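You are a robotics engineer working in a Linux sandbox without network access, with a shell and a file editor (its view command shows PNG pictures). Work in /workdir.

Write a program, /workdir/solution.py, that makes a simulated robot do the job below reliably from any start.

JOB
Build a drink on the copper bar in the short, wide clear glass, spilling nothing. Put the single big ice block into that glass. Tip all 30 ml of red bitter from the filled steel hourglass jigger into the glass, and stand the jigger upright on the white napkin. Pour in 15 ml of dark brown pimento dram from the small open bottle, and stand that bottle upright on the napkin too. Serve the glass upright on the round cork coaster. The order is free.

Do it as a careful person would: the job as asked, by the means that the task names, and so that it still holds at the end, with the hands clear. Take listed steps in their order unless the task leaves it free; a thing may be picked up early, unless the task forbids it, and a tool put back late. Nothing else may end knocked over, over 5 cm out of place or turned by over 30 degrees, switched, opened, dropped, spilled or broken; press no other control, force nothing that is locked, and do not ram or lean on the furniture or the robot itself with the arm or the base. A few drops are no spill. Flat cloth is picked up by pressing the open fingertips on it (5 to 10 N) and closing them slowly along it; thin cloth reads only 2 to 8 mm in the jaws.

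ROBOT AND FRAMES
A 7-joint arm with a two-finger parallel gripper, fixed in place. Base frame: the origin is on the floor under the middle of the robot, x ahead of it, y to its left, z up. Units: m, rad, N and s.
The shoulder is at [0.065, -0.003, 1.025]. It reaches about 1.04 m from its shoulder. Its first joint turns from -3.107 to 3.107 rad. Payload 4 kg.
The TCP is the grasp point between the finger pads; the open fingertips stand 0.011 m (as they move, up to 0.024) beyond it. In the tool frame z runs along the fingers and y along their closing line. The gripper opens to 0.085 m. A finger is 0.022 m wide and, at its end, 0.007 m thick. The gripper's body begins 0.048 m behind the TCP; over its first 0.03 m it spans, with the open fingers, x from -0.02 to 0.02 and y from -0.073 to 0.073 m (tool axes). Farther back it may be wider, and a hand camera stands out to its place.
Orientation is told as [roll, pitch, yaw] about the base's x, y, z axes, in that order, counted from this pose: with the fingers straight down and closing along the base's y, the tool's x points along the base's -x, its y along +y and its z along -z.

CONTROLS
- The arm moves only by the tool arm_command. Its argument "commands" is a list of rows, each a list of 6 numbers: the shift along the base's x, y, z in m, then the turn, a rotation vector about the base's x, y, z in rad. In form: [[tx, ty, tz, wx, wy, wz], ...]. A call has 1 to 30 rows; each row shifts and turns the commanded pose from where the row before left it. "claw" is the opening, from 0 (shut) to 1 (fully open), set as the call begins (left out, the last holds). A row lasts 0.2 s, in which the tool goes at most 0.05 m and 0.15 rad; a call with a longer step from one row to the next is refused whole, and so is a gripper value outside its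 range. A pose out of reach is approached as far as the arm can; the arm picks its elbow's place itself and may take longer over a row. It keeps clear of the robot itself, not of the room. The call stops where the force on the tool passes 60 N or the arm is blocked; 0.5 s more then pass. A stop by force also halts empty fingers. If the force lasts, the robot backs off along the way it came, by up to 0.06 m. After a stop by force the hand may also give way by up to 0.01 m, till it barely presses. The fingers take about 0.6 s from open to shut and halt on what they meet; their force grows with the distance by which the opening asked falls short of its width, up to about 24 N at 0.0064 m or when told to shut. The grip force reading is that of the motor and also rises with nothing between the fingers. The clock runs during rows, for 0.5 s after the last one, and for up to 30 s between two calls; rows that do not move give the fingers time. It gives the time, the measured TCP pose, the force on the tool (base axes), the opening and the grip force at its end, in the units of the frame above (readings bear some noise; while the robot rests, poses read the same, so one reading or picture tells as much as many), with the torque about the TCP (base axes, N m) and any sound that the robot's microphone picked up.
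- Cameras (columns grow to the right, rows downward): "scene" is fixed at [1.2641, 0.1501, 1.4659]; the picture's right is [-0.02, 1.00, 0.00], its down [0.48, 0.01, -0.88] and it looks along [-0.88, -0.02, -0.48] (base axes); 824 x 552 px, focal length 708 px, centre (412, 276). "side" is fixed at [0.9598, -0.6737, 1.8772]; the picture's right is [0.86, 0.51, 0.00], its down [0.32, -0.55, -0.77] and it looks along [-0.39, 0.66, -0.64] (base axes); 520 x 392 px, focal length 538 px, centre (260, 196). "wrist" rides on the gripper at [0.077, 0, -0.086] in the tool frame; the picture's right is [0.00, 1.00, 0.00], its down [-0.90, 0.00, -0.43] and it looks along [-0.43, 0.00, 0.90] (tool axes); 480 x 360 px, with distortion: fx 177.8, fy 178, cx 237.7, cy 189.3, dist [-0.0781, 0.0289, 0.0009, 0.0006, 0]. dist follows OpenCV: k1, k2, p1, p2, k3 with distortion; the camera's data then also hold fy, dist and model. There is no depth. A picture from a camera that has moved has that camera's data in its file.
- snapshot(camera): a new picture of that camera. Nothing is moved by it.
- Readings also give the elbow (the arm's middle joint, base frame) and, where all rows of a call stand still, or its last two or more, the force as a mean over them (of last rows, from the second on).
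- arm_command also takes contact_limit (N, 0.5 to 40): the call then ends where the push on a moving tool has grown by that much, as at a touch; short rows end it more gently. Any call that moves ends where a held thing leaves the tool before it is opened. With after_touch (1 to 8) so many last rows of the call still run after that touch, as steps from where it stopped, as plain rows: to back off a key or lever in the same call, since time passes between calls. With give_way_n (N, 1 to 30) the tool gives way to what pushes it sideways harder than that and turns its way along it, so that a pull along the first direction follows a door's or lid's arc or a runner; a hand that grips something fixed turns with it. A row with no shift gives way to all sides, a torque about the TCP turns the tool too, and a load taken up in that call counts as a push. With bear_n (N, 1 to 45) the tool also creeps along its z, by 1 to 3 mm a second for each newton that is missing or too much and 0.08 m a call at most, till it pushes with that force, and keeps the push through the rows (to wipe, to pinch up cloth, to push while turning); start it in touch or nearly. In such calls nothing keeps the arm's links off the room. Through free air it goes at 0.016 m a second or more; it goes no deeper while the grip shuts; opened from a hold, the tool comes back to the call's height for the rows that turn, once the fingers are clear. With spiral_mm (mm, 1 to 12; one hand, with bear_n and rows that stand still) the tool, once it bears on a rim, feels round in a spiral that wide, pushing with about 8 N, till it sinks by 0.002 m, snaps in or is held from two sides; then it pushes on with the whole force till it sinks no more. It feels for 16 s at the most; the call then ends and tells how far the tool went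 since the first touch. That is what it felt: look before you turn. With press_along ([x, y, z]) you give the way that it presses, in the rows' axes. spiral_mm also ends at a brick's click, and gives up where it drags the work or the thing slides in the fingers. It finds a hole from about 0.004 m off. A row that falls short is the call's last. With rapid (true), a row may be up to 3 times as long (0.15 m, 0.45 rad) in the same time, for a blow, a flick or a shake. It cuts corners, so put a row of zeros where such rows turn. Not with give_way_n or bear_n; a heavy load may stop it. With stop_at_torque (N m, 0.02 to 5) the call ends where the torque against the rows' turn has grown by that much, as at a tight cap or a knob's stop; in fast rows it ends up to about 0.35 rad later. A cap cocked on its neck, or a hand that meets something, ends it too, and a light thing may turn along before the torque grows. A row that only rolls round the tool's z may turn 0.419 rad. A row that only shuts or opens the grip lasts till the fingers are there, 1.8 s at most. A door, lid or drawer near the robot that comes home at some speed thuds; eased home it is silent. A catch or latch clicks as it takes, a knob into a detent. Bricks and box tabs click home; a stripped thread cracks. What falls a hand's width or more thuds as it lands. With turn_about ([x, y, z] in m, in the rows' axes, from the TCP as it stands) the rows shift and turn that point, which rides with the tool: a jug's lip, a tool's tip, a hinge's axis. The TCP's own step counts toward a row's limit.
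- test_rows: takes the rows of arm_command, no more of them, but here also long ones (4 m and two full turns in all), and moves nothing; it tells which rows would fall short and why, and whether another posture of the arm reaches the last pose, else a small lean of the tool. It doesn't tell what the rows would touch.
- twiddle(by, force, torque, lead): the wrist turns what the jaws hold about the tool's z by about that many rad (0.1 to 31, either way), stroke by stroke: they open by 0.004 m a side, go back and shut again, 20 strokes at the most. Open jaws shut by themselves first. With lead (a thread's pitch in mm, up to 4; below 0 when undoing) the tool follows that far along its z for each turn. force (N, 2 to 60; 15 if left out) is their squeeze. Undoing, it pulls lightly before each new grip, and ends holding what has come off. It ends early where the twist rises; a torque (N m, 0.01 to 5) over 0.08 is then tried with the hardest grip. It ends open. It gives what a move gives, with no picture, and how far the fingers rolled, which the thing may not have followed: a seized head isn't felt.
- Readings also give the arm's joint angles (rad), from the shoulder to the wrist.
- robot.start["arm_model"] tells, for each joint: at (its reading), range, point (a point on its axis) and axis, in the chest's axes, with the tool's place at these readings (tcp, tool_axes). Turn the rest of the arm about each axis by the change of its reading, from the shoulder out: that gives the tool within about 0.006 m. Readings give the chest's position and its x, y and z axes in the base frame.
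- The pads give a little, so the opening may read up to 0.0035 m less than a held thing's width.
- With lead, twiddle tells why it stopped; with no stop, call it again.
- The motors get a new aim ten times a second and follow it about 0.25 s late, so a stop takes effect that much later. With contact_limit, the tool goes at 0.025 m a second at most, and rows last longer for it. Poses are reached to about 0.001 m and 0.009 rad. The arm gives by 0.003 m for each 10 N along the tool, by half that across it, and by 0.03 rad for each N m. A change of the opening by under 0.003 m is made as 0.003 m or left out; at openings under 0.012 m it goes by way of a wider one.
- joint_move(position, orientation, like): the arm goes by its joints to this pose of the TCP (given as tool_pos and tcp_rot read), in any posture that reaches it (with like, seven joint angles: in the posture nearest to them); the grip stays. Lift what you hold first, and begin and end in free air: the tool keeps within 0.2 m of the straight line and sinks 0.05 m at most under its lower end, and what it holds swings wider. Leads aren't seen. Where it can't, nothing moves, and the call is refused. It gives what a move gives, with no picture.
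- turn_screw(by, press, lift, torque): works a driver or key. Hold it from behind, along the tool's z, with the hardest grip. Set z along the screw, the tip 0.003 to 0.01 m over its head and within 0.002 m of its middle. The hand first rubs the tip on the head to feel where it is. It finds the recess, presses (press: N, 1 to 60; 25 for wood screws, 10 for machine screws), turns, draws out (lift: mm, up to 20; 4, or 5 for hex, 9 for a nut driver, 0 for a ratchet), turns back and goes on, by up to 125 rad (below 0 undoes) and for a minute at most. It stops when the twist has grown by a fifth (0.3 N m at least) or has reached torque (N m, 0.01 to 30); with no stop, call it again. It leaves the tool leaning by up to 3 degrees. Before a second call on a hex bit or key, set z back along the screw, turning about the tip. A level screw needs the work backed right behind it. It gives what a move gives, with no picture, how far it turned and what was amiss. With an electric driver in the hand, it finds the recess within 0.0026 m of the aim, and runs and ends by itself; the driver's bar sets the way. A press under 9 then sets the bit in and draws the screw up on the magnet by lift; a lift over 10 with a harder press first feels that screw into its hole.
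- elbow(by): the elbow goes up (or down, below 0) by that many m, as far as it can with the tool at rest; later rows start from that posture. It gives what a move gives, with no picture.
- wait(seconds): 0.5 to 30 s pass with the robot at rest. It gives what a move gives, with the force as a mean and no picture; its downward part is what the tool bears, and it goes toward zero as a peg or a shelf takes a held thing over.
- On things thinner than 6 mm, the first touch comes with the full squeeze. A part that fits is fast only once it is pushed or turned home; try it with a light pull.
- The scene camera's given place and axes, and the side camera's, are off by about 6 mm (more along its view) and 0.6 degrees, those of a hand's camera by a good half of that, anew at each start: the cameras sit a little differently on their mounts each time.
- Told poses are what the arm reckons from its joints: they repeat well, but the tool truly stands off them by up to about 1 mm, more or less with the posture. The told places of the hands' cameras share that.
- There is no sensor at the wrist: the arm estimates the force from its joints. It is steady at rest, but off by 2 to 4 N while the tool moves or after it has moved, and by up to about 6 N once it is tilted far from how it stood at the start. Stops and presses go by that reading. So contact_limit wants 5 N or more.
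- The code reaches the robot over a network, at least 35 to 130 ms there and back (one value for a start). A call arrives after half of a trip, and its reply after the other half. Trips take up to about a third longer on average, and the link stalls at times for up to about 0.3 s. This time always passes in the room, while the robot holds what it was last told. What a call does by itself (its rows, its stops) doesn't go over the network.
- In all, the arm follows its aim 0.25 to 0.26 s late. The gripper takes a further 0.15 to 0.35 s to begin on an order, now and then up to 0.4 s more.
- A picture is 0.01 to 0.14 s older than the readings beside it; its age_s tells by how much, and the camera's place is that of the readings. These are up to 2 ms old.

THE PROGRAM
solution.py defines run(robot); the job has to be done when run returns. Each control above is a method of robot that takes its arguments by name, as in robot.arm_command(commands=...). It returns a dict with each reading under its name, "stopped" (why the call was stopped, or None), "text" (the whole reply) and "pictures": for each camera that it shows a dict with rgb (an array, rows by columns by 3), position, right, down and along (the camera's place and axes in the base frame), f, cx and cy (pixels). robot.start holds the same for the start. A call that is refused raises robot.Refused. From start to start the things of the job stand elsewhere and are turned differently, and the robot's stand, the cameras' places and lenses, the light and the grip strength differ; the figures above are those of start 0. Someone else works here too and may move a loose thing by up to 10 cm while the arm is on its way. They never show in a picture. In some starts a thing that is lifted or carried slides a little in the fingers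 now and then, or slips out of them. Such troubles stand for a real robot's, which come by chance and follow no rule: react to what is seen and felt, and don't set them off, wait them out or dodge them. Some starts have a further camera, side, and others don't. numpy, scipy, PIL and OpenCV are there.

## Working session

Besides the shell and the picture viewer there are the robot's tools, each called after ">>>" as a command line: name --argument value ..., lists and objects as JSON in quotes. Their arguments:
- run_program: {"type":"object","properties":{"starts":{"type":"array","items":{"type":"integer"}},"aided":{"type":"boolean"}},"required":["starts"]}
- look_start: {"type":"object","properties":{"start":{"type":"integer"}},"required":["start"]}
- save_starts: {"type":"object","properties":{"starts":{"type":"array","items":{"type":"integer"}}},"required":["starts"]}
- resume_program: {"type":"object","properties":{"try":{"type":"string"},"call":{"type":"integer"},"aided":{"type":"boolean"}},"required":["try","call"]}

Start 0 reads:
t: 0.0
tool_pos: [0.2857, 0.3602, 1.238]
tcp_rot: [0.002, 0.002, -0.002]
force: [0.0, 0.0, 0.0]
wrist_torque: [0.0, 0.0, 0.0]
width: 0.0852
gripper_force: 0.0
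joint angles: [1.007, 0.33, 0.0, 0.834, -0.002, 1.977, 2.131]
elbow: [0.137, 0.1119, 1.4231]
chest position: [-0.0001, 0.0001, 1.0249]
chest axes: [[1.0, 0.0, 0.0], [0.0, 1.0, 0.0], [0.0, 0.0, 1.0]]
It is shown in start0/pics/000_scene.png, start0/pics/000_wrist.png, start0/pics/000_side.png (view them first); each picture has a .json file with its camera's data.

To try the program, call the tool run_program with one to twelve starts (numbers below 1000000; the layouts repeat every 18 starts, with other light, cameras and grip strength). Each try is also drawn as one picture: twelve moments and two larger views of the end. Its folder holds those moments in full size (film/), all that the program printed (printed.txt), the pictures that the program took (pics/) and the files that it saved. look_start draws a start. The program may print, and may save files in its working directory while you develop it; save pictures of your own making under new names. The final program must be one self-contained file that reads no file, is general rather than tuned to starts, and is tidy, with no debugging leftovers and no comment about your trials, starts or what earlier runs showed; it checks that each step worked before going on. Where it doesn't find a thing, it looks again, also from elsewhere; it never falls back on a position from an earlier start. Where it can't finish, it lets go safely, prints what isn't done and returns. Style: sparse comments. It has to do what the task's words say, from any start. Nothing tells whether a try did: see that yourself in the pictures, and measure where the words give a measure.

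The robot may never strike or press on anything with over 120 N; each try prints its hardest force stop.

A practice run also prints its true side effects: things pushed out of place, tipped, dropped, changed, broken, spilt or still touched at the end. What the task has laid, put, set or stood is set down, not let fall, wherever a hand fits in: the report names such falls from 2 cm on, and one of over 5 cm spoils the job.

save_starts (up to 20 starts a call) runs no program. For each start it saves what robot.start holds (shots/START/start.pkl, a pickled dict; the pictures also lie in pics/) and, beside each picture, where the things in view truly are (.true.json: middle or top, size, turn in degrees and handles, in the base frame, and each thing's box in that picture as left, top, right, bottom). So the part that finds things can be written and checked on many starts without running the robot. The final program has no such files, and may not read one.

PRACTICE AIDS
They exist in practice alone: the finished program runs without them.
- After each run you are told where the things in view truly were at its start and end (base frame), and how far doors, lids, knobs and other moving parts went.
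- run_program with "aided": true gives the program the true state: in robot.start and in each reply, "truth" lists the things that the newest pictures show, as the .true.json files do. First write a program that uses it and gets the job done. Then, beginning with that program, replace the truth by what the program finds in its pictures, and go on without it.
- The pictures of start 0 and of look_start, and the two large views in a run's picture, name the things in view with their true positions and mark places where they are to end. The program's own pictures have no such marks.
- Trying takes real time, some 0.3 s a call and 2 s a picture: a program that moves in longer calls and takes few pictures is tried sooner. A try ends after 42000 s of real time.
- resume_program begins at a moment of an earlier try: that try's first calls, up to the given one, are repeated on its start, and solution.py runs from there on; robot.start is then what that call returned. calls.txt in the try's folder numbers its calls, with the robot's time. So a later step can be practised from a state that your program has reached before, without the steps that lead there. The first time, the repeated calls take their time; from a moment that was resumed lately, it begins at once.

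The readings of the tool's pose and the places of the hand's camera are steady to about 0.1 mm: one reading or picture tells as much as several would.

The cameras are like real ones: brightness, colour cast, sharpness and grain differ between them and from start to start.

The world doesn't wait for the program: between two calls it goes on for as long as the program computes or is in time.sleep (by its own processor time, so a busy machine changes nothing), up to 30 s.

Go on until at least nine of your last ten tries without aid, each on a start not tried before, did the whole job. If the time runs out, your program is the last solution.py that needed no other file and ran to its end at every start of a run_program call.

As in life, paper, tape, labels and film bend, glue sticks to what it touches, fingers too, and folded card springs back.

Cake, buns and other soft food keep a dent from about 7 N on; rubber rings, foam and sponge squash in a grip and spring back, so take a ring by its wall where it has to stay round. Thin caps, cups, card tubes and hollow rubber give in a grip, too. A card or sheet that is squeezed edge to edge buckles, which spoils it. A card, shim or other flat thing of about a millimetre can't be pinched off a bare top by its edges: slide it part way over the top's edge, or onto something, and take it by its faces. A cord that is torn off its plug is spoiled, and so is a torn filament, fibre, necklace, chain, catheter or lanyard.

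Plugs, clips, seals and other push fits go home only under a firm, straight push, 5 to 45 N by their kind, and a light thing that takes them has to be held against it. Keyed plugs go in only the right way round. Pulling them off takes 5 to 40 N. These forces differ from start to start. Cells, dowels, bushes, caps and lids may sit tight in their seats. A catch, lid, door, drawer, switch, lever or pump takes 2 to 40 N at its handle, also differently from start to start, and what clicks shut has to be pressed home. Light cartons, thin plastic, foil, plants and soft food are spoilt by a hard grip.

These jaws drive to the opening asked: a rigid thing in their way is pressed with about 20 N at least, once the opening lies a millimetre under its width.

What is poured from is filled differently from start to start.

```bash
cd /workdir; ls -laR . | head -50; cat start0/pics/*.json; nproc; free -g; python3 -V; pip list 2>/dev/null
```

```text
.:
total 16
drwxr-xr-x  4 agent agent 4096 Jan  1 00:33 .
drwxr-xr-x 22 root  root  4096 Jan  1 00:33 ..
drwxr-xr-x  2 agent agent 4096 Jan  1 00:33 pics
drwxr-xr-x  3 agent agent 4096 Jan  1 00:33 start0

./pics:
total 8
drwxr-xr-x 2 agent agent 4096 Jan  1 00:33 .
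drwxr-xr-x 4 agent agent 4096 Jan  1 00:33 ..

./start0:
total 12
drwxr-xr-x 3 agent agent 4096 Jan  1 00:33 .
drwxr-xr-x 4 agent agent 4096 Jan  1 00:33 ..
drwxr-xr-x 2 agent agent 4096 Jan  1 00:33 pics

./start0/pics:
total 1376
drwxr-xr-x 2 agent agent   4096 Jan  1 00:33 .
drwxr-xr-x 3 agent agent   4096 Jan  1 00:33 ..
-rw-r--r-- 1 agent agent    197 Jan  1  1970 000_scene.json
-rw-r--r-- 1 agent agent 791920 Jan  1  1970 000_scene.png
-rw-r--r-- 1 agent agent    198 Jan  1  1970 000_side.json
-rw-r--r-- 1 agent agent 344665 Jan  1  1970 000_side.png
-rw-r--r-- 1 agent agent    273 Jan  1  1970 000_wrist.json
-rw-r--r-- 1 agent agent 242306 Jan  1  1970 000_wrist.png
{"position": [1.2641, 0.1501, 1.4659], "right": [-0.0236, 0.9997, 0.0], "down": [0.4791, 0.0113, -0.8777], "along": [-0.8774, -0.0207, -0.4792], "f": 707.7, "cx": 412.0, "cy": 276.0, "age_s": 0.13}{"position": [0.9598, -0.6737, 1.8772], "right": [0.8607, 0.5091, 0.0], "down": [0.3245, -0.5485, -0.7707], "along": [-0.3924, 0.6633, -0.6372], "f": 538.5, "cx": 260.0, "cy": 196.0, "age_s": 0.124}{"position": [0.2096, 0.3587, 1.3235], "right": [0.0031, 1.0, 0.0016], "down": [0.9039, -0.0034, 0.4277], "along": [0.4277, 0.0002, -0.9039], "f": 177.8, "cx": 237.7, "cy": 189.3, "fy": 178.0, "dist": [-0.0781, 0.0289, 0.0009, 0.0006, 0], "model": "radial", "age_s": 0.136}2
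               total        used        free      shared  buff/cache   available
Mem:               3           0           3           0           0           3
Swap:              0           0           0
Python 3.13.15
```

View /workdir/start0/pics/000_scene.png

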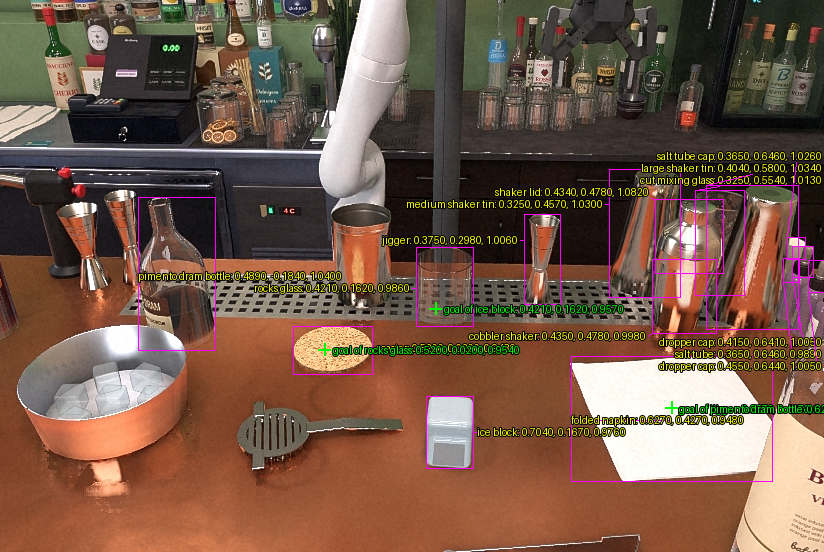

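View /workdir/start0/pics/000_wrist.png

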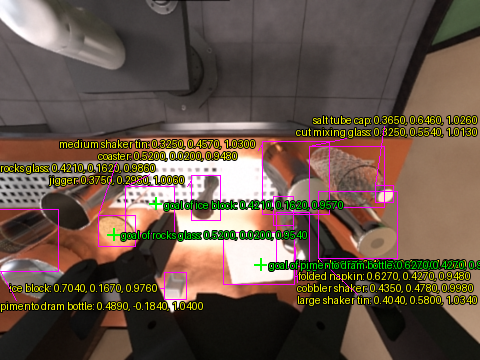

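View /workdir/start0/pics/000_side.png

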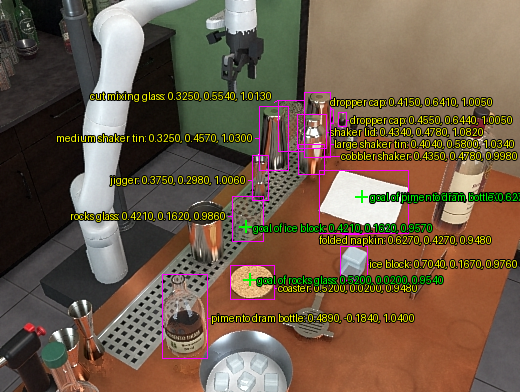

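>>> save_starts --starts '[0,1,2,3,4,5,6,7,8,9,10,11,12,13,14,15,16,17]'

```text
shots/0: start.pkl, pics/000_scene.true.json, pics/000_wrist.true.json, pics/000_side.true.json
shots/1: start.pkl, pics/000_scene.true.json, pics/000_wrist.true.json, pics/000_side.true.json
shots/2: start.pkl, pics/000_scene.true.json, pics/000_wrist.true.json, pics/000_side.true.json
shots/3: start.pkl, pics/000_scene.true.json, pics/000_wrist.true.json, pics/000_side.true.json
shots/4: start.pkl, pics/000_scene.true.json, pics/000_wrist.true.json, pics/000_side.true.json
shots/5: start.pkl, pics/000_scene.true.json, pics/000_wrist.true.json, pics/000_side.true.json
shots/6: start.pkl, pics/000_scene.true.json, pics/000_wrist.true.json, pics/000_side.true.json
shots/7: start.pkl, pics/000_scene.true.json, pics/000_wrist.true.json, pics/000_side.true.json
shots/8: start.pkl, pics/000_scene.true.json, pics/000_wrist.true.json, pics/000_side.true.json
shots/9: start.pkl, pics/000_scene.true.json, pics/000_wrist.true.json, pics/000_side.true.json
shots/10: start.pkl, pics/000_scene.true.json, pics/000_wrist.true.json, pics/000_side.true.json
shots/11: start.pkl, pics/000_scene.true.json, pics/000_wrist.true.json, pics/000_side.true.json
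shots/12: start.pkl, pics/000_scene.true.json, pics/000_wrist.true.json, pics/000_side.true.json
shots/13: start.pkl, pics/000_scene.true.json, pics/000_wrist.true.json, pics/000_side.true.json
shots/14: start.pkl, pics/000_scene.true.json, pics/000_wrist.true.json, pics/000_side.true.json
shots/15: start.pkl, pics/000_scene.true.json, pics/000_wrist.true.json, pics/000_side.true.json
shots/16: start.pkl, pics/000_scene.true.json, pics/000_wrist.true.json, pics/000_side.true.json
shots/17: start.pkl, pics/000_scene.true.json, pics/000_wrist.true.json, pics/000_side.true.json
```

```bash
cd /workdir; ls -R shots | head -40; python3 -c "
import numpy, scipy, cv2, PIL; print(numpy.__version__, scipy.__version__, cv2.__version__, PIL.__version__)"; python3 -c "import matplotlib" ; python3 -c "import sklearn"; python3 -c "import torch"; which gcc g++ cc
```

```text
shots:
0
1
10
11
12
13
14
15
16
17
2
3
4
5
6
7
8
9

shots/0:
pics
start.pkl

shots/0/pics:
000_scene.json
000_scene.png
000_scene.true.json
000_side.json
000_side.png
000_side.true.json
000_wrist.json
000_wrist.png
000_wrist.true.json

shots/1:
pics
start.pkl

shots/1/pics:
2.3.5 1.16.1 4.12.0 12.3.0Traceback (most recent call last):
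  File "<string>", line 1, in <module>
    import matplotlib
ModuleNotFoundError: No module named 'matplotlib'
Traceback (most recent call last):
  File "<string>", line 1, in <module>
    import sklearn
ModuleNotFoundError: No module named 'sklearn'
Traceback (most recent call last):
  File "<string>", line 1, in <module>
    import torch
ModuleNotFoundError: No module named 'torch'
which: no gcc in (/usr/local/sbin:/usr/local/bin:/usr/sbin:/usr/bin:/sbin:/bin)
which: no g++ in (/usr/local/sbin:/usr/local/bin:/usr/sbin:/usr/bin:/sbin:/bin)
which: no cc in (/usr/local/sbin:/usr/local/bin:/usr/sbin:/usr/bin:/sbin:/bin)
```

```bash
cd /workdir; cat shots/0/pics/000_scene.true.json; echo; python3 -c "
import pickle
d=pickle.load(open('shots/0/start.pkl','rb'))
for k,v in d.items():
    if k=='pictures':
        for c,p in v.items(): print(c,{a:(b if a!='rgb' else b.shape) for a,b in p.items()})
    else: print(k,v)
"
```

```text
{"time_s": 0.0, "things": [{"name": "ice block", "centre": [0.704, 0.167, 0.976], "size": [0.046, 0.046, 0.062], "yaw": -93.0, "tilt": 0, "foot_top_z": [0.945, 1.007], "box": [426, 396, 473, 468]}, {"name": "rocks glass", "top": [0.421, 0.162, 0.957], "size": [0.052, 0.052], "yaw": 90.0}, {"name": "jigger", "centre": [0.375, 0.298, 1.006], "size": [0.041, 0.04, 0.123], "yaw": 153.0, "tilt": 0, "foot_top_z": [0.945, 1.068], "box": [524, 214, 560, 304]}, {"name": "rocks glass", "centre": [0.421, 0.162, 0.986], "size": [0.077, 0.075, 0.083], "yaw": 90.0, "tilt": 0, "foot_top_z": [0.945, 1.028], "box": [416, 247, 473, 326]}, {"name": "folded napkin", "centre": [0.627, 0.427, 0.948], "size": [0.2, 0.2, 0.006], "yaw": -83.0, "tilt": 0, "foot_top_z": [0.945, 0.952], "box": [571, 356, 772, 481]}, {"name": "pimento dram bottle", "centre": [0.489, -0.184, 1.04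], "size": [0.082, 0.082, 0.19], "yaw": 33.0, "tilt": 0, "foot_top_z": [0.945, 1.135], "box": [138, 197, 215, 350]}, {"name": "coaster", "centre": [0.52, 0.02, 0.948], "size": [0.1, 0.1, 0.006], "yaw": 166.0, "tilt": 0, "foot_top_z": [0.945, 0.951], "box": [293, 326, 372, 374]}, {"name": "medium shaker tin", "centre": [0.325, 0.457, 1.03], "size": [0.088, 0.086, 0.17], "yaw": 90.0, "tilt": 180, "foot_top_z": [0.945, 1.115], "box": [609, 169, 680, 297]}, {"name": "shaker lid", "centre": [0.434, 0.478, 1.082], "size": [0.082, 0.082, 0.077], "yaw": 90.0, "tilt": 0, "foot_top_z": [1.043, 1.121], "box": [655, 199, 723, 273]}, {"name": "cobbler shaker", "centre": [0.435, 0.478, 0.998], "size": [0.077, 0.075, 0.106], "yaw": 90.0, "tilt": 0, "foot_top_z": [0.945, 1.051], "box": [652, 259, 716, 333]}, {"name": "cut mixing glass", "centre": [0.325, 0.554, 1.013], "size": [0.074, 0.072, 0.135], "yaw": 90.0, "tilt": 0, "foot_top_z": [0.945, 1.08], "box": [695, 190, 744, 295]}, {"name": "large shaker tin", "centre": [0.404, 0.58, 1.034], "size": [0.092, 0.09, 0.178], "yaw": 90.0, "tilt": 180, "foot_top_z": [0.945, 1.123], "box": [706, 185, 798, 329]}, {"name": "salt tube cap", "centre": [0.365, 0.646, 1.026], "size": [0.029, 0.029, 0.02], "yaw": 90.0, "tilt": 0, "foot_top_z": [1.016, 1.036], "box": [787, 237, 805, 259]}, {"name": "dropper cap", "centre": [0.415, 0.641, 1.005], "size": [0.022, 0.022, 0.097], "yaw": 90.0, "tilt": 0, "foot_top_z": [0.956, 1.053], "box": [792, 246, 813, 277]}, {"name": "salt tube", "centre": [0.365, 0.646, 0.989], "size": [0.024, 0.024, 0.088], "yaw": 90.0, "tilt": 0, "foot_top_z": [0.945, 1.033], "box": [783, 258, 799, 282]}, {"name": "dropper cap", "centre": [0.455, 0.644, 1.005], "size": [0.022, 0.022, 0.097], "yaw": 110.0, "tilt": 0, "foot_top_z": [0.956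, 1.053], "box": [808, 260, 824, 292]}]}
stopped None
text t: 0.0
tool_pos: [0.2857, 0.3602, 1.238]
tcp_rot: [0.002, 0.002, -0.002]
force: [0.0, 0.0, 0.0]
wrist_torque: [0.0, 0.0, 0.0]
width: 0.0852
gripper_force: 0.0
joint angles: [1.007, 0.33, 0.0, 0.834, -0.002, 1.977, 2.131]
elbow: [0.137, 0.1119, 1.4231]
chest position: [-0.0001, 0.0001, 1.0249]
chest axes: [[1.0, 0.0, 0.0], [0.0, 1.0, 0.0], [0.0, 0.0, 1.0]]
t 0.0
tool_pos [0.2857, 0.3602, 1.238]
tcp_rot [0.002, 0.002, -0.002]
force [0.0, 0.0, 0.0]
wrist_torque [0.0, 0.0, 0.0]
width 0.0852
gripper_force 0.0
joint angles [1.007, 0.33, 0.0, 0.834, -0.002, 1.977, 2.131]
elbow [0.137, 0.1119, 1.4231]
chest position [-0.0001, 0.0001, 1.0249]
chest axes [[1.0, 0.0, 0.0], [0.0, 1.0, 0.0], [0.0, 0.0, 1.0]]
scene {'position': array([1.2641, 0.1501, 1.4659]), 'right': array([-0.0236,  0.9997,  0.    ]), 'down': array([ 0.4791,  0.0113, -0.8777]), 'along': array([-0.8774, -0.0207, -0.4792]), 'f': 707.7, 'cx': 412.0, 'cy': 276.0, 'age_s': 0.13, 'rgb': (552, 824, 3)}
wrist {'position': array([0.2096, 0.3587, 1.3235]), 'right': array([0.0031, 1.    , 0.0016]), 'down': array([ 0.9039, -0.0034,  0.4277]), 'along': array([ 4.277e-01,  2.000e-04, -9.039e-01]), 'f': 177.8, 'cx': 237.7, 'cy': 189.3, 'fy': 178.0, 'dist': array([-0.0781,  0.0289,  0.0009,  0.0006,  0.    ]), 'model': 'radial', 'age_s': 0.136, 'rgb': (360, 480, 3)}
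side {'position': array([ 0.9598, -0.6737,  1.8772]), 'right': array([0.8607, 0.5091, 0.    ]), 'down': array([ 0.3245, -0.5485, -0.7707]), 'along': array([-0.3924,  0.6633, -0.6372]), 'f': 538.5, 'cx': 260.0, 'cy': 196.0, 'age_s': 0.124, 'rgb': (392, 520, 3)}
arm_model {'at': [1.00636, 0.32952, -0.00087, 0.83444, -0.00122, 1.97711, 2.1314], 'range': [[-3.05433, 3.05433], [-2.19911, 2.19911], [-3.05433, 3.05433], [0.03491, 2.53073], [-3.05433, 3.05433], [-2.04204, 2.04204], [-3.05433, 3.05433]], 'point': [[0.06, 0.0, -0.1284], [0.0645, -0.0029, 0.0], [0.1063, 0.0512, 0.1991], [0.1374, 0.1121, 0.3981], [0.2343, 0.2773, 0.4806], [0.2861, 0.3597, 0.5225], [0.2858, 0.3599, 0.3551]], 'axis': [[0.0, 0.0, 1.0], [-0.8449, 0.535, 0.0], [-0.1731, -0.2733, -0.9462], [-0.8453, 0.5343, 0.0003], [-0.4908, -0.7763, -0.3957], [-0.8456, 0.5338, 0.0015], [0.001, -0.0012, 1.0]], 'slides': [False, False, False, False, False, False, False], 'tcp': [0.2856, 0.3601, 0.213], 'tool_axes': [[-1.0, 0.0026, 0.001], [0.0026, 1.0, 0.0012], [-0.001, 0.0012, -1.0]]}
```

View /workdir/shots/0/pics/000_scene.png

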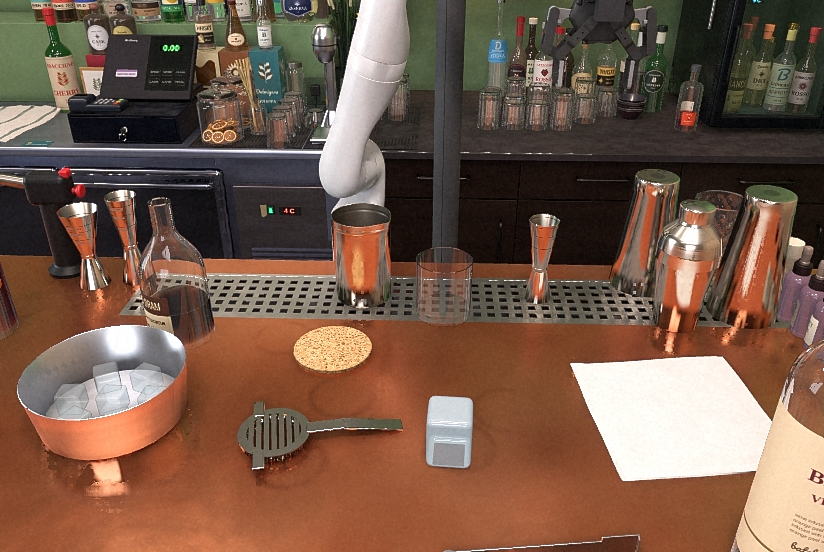

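```bash
cd /workdir; mkdir -p v; cat > tools.py <<'E'
import json,pickle,numpy as np,cv2
KEY=['ice block','rocks glass','jigger','folded napkin','pimento dram bottle','coaster']
def load(s): return pickle.load(open(f'shots/{s}/start.pkl','rb'))
def truth(s):
    T={}
    import glob
    for f in sorted(glob.glob(f'shots/{s}/pics/*.true.json')):
        for t in json.load(open(f))['things']:
            if 'centre' in t: T.setdefault(t['name'],t)
    return T
def sheet(ims,cols,path,scale=1):
    h=max(i.shape[0] for i in ims); w=max(i.shape[1] for i in ims)
    rows=(len(ims)+cols-1)//cols
    S=np.zeros((rows*h,cols*w,3),np.uint8)
    for k,i in enumerate(ims):
        if i.ndim==2: i=np.dstack([i]*3)
        S[k//cols*h:k//cols*h+i.shape[0],k%cols*w:k%cols*w+i.shape[1]]=i
    if scale!=1: S=cv2.resize(S,None,fx=scale,fy=scale,interpolation=cv2.INTER_AREA if scale<1 else cv2.INTER_CUBIC)
    cv2.imwrite(path,S[:,:,::-1])
E
python3 -c "
from tools import *
for s in range(18):
    d=load(s);T=truth(s)
    print(s,d['tool_pos'],d['chest position'],list(d['pictures']),d['pictures']['scene']['position'],d['pictures']['scene']['f'])
    for k in KEY:
        t=T.get(k); print('    ',k,t and (t['centre'],t['size'],t['yaw']))
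for a in range(3):
    sheet([load(s)['pictures']['scene']['rgb'] for s in range(a*6,a*6+6)],2,f'v/s{a}.png')
"
```

```text
0 [0.2857, 0.3602, 1.238] [-0.0001, 0.0001, 1.0249] ['scene', 'wrist', 'side'] [1.2641 0.1501 1.4659] 707.7
     ice block ([0.704, 0.167, 0.976], [0.046, 0.046, 0.062], -93.0)
     rocks glass ([0.421, 0.162, 0.986], [0.077, 0.075, 0.083], 90.0)
     jigger ([0.375, 0.298, 1.006], [0.041, 0.04, 0.123], 153.0)
     folded napkin ([0.627, 0.427, 0.948], [0.2, 0.2, 0.006], -83.0)
     pimento dram bottle ([0.489, -0.184, 1.04], [0.082, 0.082, 0.19], 33.0)
     coaster ([0.52, 0.02, 0.948], [0.1, 0.1, 0.006], 166.0)
1 [0.3652, -0.0908, 1.2382] [0.0, 0.0003, 1.025] ['scene', 'wrist', 'side'] [-0.0727  0.7142  1.4723] 758.3
     ice block ([0.61, 0.085, 0.976], [0.046, 0.046, 0.062], -146.0)
     rocks glass ([0.471, 0.112, 0.986], [0.077, 0.075, 0.083], 90.0)
     jigger ([0.427, 0.262, 1.006], [0.041, 0.04, 0.123], -127.0)
     folded napkin ([0.694, 0.403, 0.948], [0.2, 0.2, 0.006], -149.0)
     pimento dram bottle ([0.535, -0.222, 1.04], [0.082, 0.082, 0.19], 26.0)
     coaster ([0.58, -0.02, 0.948], [0.1, 0.1, 0.006], 90.0)
2 [0.2914, 0.2382, 1.2389] [0.0, -0.0001, 1.0249] ['scene', 'wrist', 'side'] [1.306  0.2944 1.4484] 684.7
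     ice block ([0.65, 0.03, 0.976], [0.046, 0.046, 0.062], 90.0)
     rocks glass ([0.496, 0.022, 0.986], [0.077, 0.075, 0.083], 104.0)
     jigger ([0.47, 0.238, 1.006], [0.041, 0.04, 0.123], 80.0)
     folded napkin ([0.759, 0.248, 0.948], [0.2, 0.2, 0.006], -88.0)
     pimento dram bottle ([0.598, -0.334, 1.04], [0.082, 0.082, 0.19], 20.0)
     coaster ([0.63, -0.07, 0.948], [0.1, 0.1, 0.006], 90.0)
3 [0.3766, 0.0144, 1.2615] [0.0001, -0.0001, 1.0248] ['scene', 'wrist', 'side'] [ 0.899  -0.6761  1.3042] 758.3
     ice block ([0.567, 0.12, 0.976], [0.046, 0.046, 0.062], 30.0)
     rocks glass ([0.471, 0.162, 0.986], [0.077, 0.075, 0.083], 90.0)
     jigger ([0.399, 0.278, 1.006], [0.041, 0.04, 0.123], -66.0)
     folded napkin ([0.703, 0.328, 0.948], [0.2, 0.2, 0.006], -87.0)
     pimento dram bottle ([0.554, -0.262, 1.04], [0.082, 0.082, 0.19], -83.0)
     coaster ([0.556, 0.016, 0.948], [0.1, 0.1, 0.006], -2.0)
4 [0.3564, 0.1222, 1.2389] [-0.0001, -0.0, 1.0247] ['scene', 'wrist', 'side'] [-0.166   0.5279  1.3384] 758.3
     ice block ([0.697, 0.127, 0.976], [0.046, 0.046, 0.062], 93.0)
     rocks glass ([0.462, 0.204, 0.986], [0.077, 0.075, 0.083], -78.0)
     jigger ([0.519, 0.282, 1.006], [0.041, 0.04, 0.123], -143.0)
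     folded napkin ([0.689, 0.331, 0.948], [0.2, 0.2, 0.006], 18.0)
     pimento dram bottle ([0.54, -0.263, 1.04], [0.082, 0.082, 0.19], -122.0)
     coaster ([0.571, 0.072, 0.948], [0.1, 0.1, 0.006], -40.0)
5 [0.3715, 0.0628, 1.2383] [-0.0, 0.0001, 1.0246] ['scene', 'wrist', 'side'] [ 1.006  -0.509   1.4248] 751.1
     ice block ([0.574, 0.034, 0.976], [0.046, 0.046, 0.062], -150.0)
     rocks glass ([0.471, 0.062, 0.986], [0.077, 0.075, 0.083], 90.0)
     jigger ([0.405, 0.227, 1.006], [0.041, 0.04, 0.123], -139.0)
     folded napkin ([0.698, 0.242, 0.948], [0.2, 0.2, 0.006], 38.0)
     pimento dram bottle ([0.55, -0.2, 1.04], [0.082, 0.082, 0.19], 90.0)
     coaster ([0.58, -0.07, 0.948], [0.1, 0.1, 0.006], 90.0)
6 [0.363, 0.1005, 1.2383] [0.0001, 0.0002, 1.0247] ['scene', 'wrist', 'side'] [0.9074 0.8443 1.3569] 691.6
     ice block ([0.576, 0.147, 0.976], [0.046, 0.046, 0.062], 180.0)
     rocks glass ([0.446, 0.196, 0.986], [0.077, 0.075, 0.083], -43.0)
     jigger ([0.466, 0.325, 1.006], [0.041, 0.04, 0.123], -44.0)
     folded napkin ([0.685, 0.35, 0.948], [0.2, 0.2, 0.006], -54.0)
     pimento dram bottle ([0.532, -0.126, 1.04], [0.082, 0.082, 0.19], -102.0)
     coaster ([0.589, 0.048, 0.948], [0.1, 0.1, 0.006], 82.0)
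7 [0.3589, -0.1126, 1.2386] [0.0, 0.0, 1.0248] ['scene', 'wrist', 'side'] [0.7482 0.8545 1.4262] 679.1
     ice block ([0.687, 0.143, 0.976], [0.046, 0.046, 0.062], 59.0)
     rocks glass ([0.416, 0.172, 0.986], [0.077, 0.075, 0.083], -77.0)
     jigger ([0.412, 0.341, 1.006], [0.041, 0.04, 0.123], 161.0)
     folded napkin ([0.624, 0.34, 0.948], [0.2, 0.2, 0.006], -168.0)
     pimento dram bottle ([0.498, -0.176, 1.04], [0.082, 0.082, 0.19], -78.0)
     coaster ([0.499, -0.037, 0.948], [0.1, 0.1, 0.006], -95.0)
8 [0.3762, -0.0113, 1.2375] [-0.0001, -0.0, 1.0248] ['scene', 'wrist', 'side'] [ 1.1412 -0.7723  1.5738] 758.3
     ice block ([0.622, 0.173, 0.976], [0.046, 0.046, 0.062], -100.0)
     rocks glass ([0.471, 0.162, 0.986], [0.077, 0.075, 0.083], 90.0)
     jigger ([0.468, 0.316, 1.006], [0.041, 0.04, 0.123], -57.0)
     folded napkin ([0.676, 0.391, 0.948], [0.2, 0.2, 0.006], 161.0)
     pimento dram bottle ([0.536, -0.164, 1.04], [0.082, 0.082, 0.19], -103.0)
     coaster ([0.584, -0.035, 0.948], [0.1, 0.1, 0.006], 85.0)
9 [0.2718, 0.26, 1.2614] [-0.0, 0.0001, 1.0247] ['scene', 'wrist', 'side'] [ 0.8503 -0.7265  1.4509] 758.3
     ice block ([0.563, 0.037, 0.976], [0.046, 0.046, 0.062], 151.0)
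     rocks glass ([0.525, 0.132, 0.987], [0.077, 0.075, 0.083], -19.0)
     jigger ([0.441, 0.187, 1.006], [0.041, 0.04, 0.123], -39.0)
     folded napkin ([0.682, 0.34, 0.948], [0.2, 0.2, 0.006], 44.0)
     pimento dram bottle ([0.555, -0.337, 1.04], [0.082, 0.082, 0.19], -87.0)
     coaster ([0.579, -0.13, 0.948], [0.1, 0.1, 0.006], 15.0)
10 [0.3748, 0.0355, 1.2386] [-0.0001, -0.0001, 1.0248] ['scene', 'wrist', 'side'] [0.6152 0.9153 1.4242] 634.5
     ice block ([0.593, 0.138, 0.976], [0.046, 0.046, 0.062], -57.0)
     rocks glass ([0.461, 0.178, 0.986], [0.077, 0.075, 0.083], -75.0)
     jigger ([0.467, 0.301, 1.006], [0.041, 0.04, 0.123], -167.0)
     folded napkin ([0.673, 0.355, 0.948], [0.2, 0.2, 0.006], 138.0)
     pimento dram bottle ([0.549, -0.136, 1.04], [0.082, 0.082, 0.19], -88.0)
     coaster ([0.558, 0.009, 0.948], [0.1, 0.1, 0.006], -26.0)
11 [0.362, 0.1031, 1.2381] [0.0, -0.0001, 1.0247] ['scene', 'wrist', 'side'] [0.5002 0.9004 1.4042] 651.7
     ice block ([0.55, 0.08, 0.976], [0.046, 0.046, 0.062], 90.0)
     rocks glass ([0.421, 0.112, 0.986], [0.077, 0.075, 0.083], 90.0)
     jigger ([0.354, 0.116, 1.006], [0.041, 0.04, 0.123], 123.0)
     folded napkin ([0.641, 0.302, 0.948], [0.2, 0.2, 0.006], -157.0)
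     pimento dram bottle ([0.5, -0.15, 1.04], [0.082, 0.082, 0.19], 90.0)
     coaster ([0.53, -0.02, 0.948], [0.1, 0.1, 0.006], 90.0)
12 [0.3093, -0.214, 1.2634] [-0.0002, 0.0002, 1.0248] ['scene', 'wrist', 'side'] [0.8273 0.7753 1.4373] 631.3
     ice block ([0.605, 0.059, 0.976], [0.046, 0.046, 0.062], 159.0)
     rocks glass ([0.471, 0.062, 0.986], [0.077, 0.075, 0.083], 90.0)
     jigger ([0.402, 0.179, 1.006], [0.041, 0.04, 0.123], -87.0)
     folded napkin ([0.688, 0.281, 0.948], [0.2, 0.2, 0.006], 38.0)
     pimento dram bottle ([0.55, -0.2, 1.04], [0.082, 0.082, 0.19], 90.0)
     coaster ([0.58, -0.07, 0.948], [0.1, 0.1, 0.006], 90.0)
13 [0.3757, -0.0127, 1.2368] [-0.0001, -0.0001, 1.0249] ['scene', 'wrist', 'side'] [-0.0862  0.8785  1.4186] 758.3
     ice block ([0.528, 0.126, 0.976], [0.046, 0.046, 0.062], 17.0)
     rocks glass ([0.412, 0.268, 0.986], [0.077, 0.075, 0.083], 48.0)
     jigger ([0.308, 0.326, 1.006], [0.041, 0.04, 0.123], 66.0)
     folded napkin ([0.65, 0.462, 0.948], [0.2, 0.2, 0.006], -112.0)
     pimento dram bottle ([0.474, -0.333, 1.04], [0.082, 0.082, 0.19], -157.0)
     coaster ([0.53, 0.03, 0.948], [0.1, 0.1, 0.006], 90.0)
14 [0.3682, 0.0794, 1.238] [-0.0, -0.0, 1.0249] ['scene', 'wrist', 'side'] [1.2618 0.4434 1.4573] 660.4
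     ice block ([0.65, 0.13, 0.976], [0.046, 0.046, 0.062], 90.0)
     rocks glass ([0.521, 0.162, 0.986], [0.077, 0.075, 0.083], 90.0)
     jigger ([0.457, 0.314, 1.006], [0.041, 0.04, 0.123], -117.0)
     folded napkin ([0.733, 0.381, 0.948], [0.2, 0.2, 0.006], 37.0)
     pimento dram bottle ([0.599, -0.134, 1.04], [0.082, 0.082, 0.19], -88.0)
     coaster ([0.63, 0.03, 0.948], [0.1, 0.1, 0.006], 90.0)
15 [0.3766, 0.0073, 1.2604] [-0.0001, -0.0, 1.0248] ['scene', 'wrist', 'side'] [ 1.2159 -0.7535  1.6269] 758.3
     ice block ([0.561, 0.11, 0.976], [0.046, 0.046, 0.062], -97.0)
     rocks glass ([0.471, 0.112, 0.986], [0.077, 0.075, 0.083], 90.0)
     jigger ([0.469, 0.212, 1.006], [0.041, 0.04, 0.123], 49.0)
     folded napkin ([0.676, 0.412, 0.948], [0.2, 0.2, 0.006], -163.0)
     pimento dram bottle ([0.54, -0.215, 1.04], [0.082, 0.082, 0.19], -111.0)
     coaster ([0.58, -0.02, 0.948], [0.1, 0.1, 0.006], 90.0)
16 [0.3729, 0.0569, 1.2379] [0.0002, -0.0001, 1.0247] ['scene', 'wrist', 'side'] [ 1.0286 -0.4864  1.4328] 758.3
     ice block ([0.612, 0.115, 0.976], [0.046, 0.046, 0.062], 96.0)
     rocks glass ([0.521, 0.162, 0.986], [0.077, 0.075, 0.083], 90.0)
     jigger ([0.449, 0.219, 1.006], [0.041, 0.04, 0.123], 109.0)
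     folded napkin ([0.743, 0.322, 0.948], [0.2, 0.2, 0.006], 130.0)
     pimento dram bottle ([0.592, -0.17, 1.04], [0.082, 0.082, 0.19], 151.0)
     coaster ([0.62, 0.007, 0.948], [0.1, 0.1, 0.006], -3.0)
17 [0.346, 0.1488, 1.2588] [0.0001, -0.0, 1.0248] ['scene', 'wrist', 'side'] [0.8671 0.7618 1.4342] 680.5
     ice block ([0.682, 0.086, 0.976], [0.046, 0.046, 0.062], -46.0)
     rocks glass ([0.521, 0.062, 0.986], [0.077, 0.075, 0.083], 90.0)
     jigger ([0.45, 0.255, 1.006], [0.041, 0.04, 0.123], 98.0)
     folded napkin ([0.719, 0.271, 0.948], [0.2, 0.2, 0.006], -133.0)
     pimento dram bottle ([0.585, -0.359, 1.04], [0.082, 0.082, 0.19], 74.0)
     coaster ([0.605, -0.13, 0.948], [0.1, 0.1, 0.006], 62.0)
```

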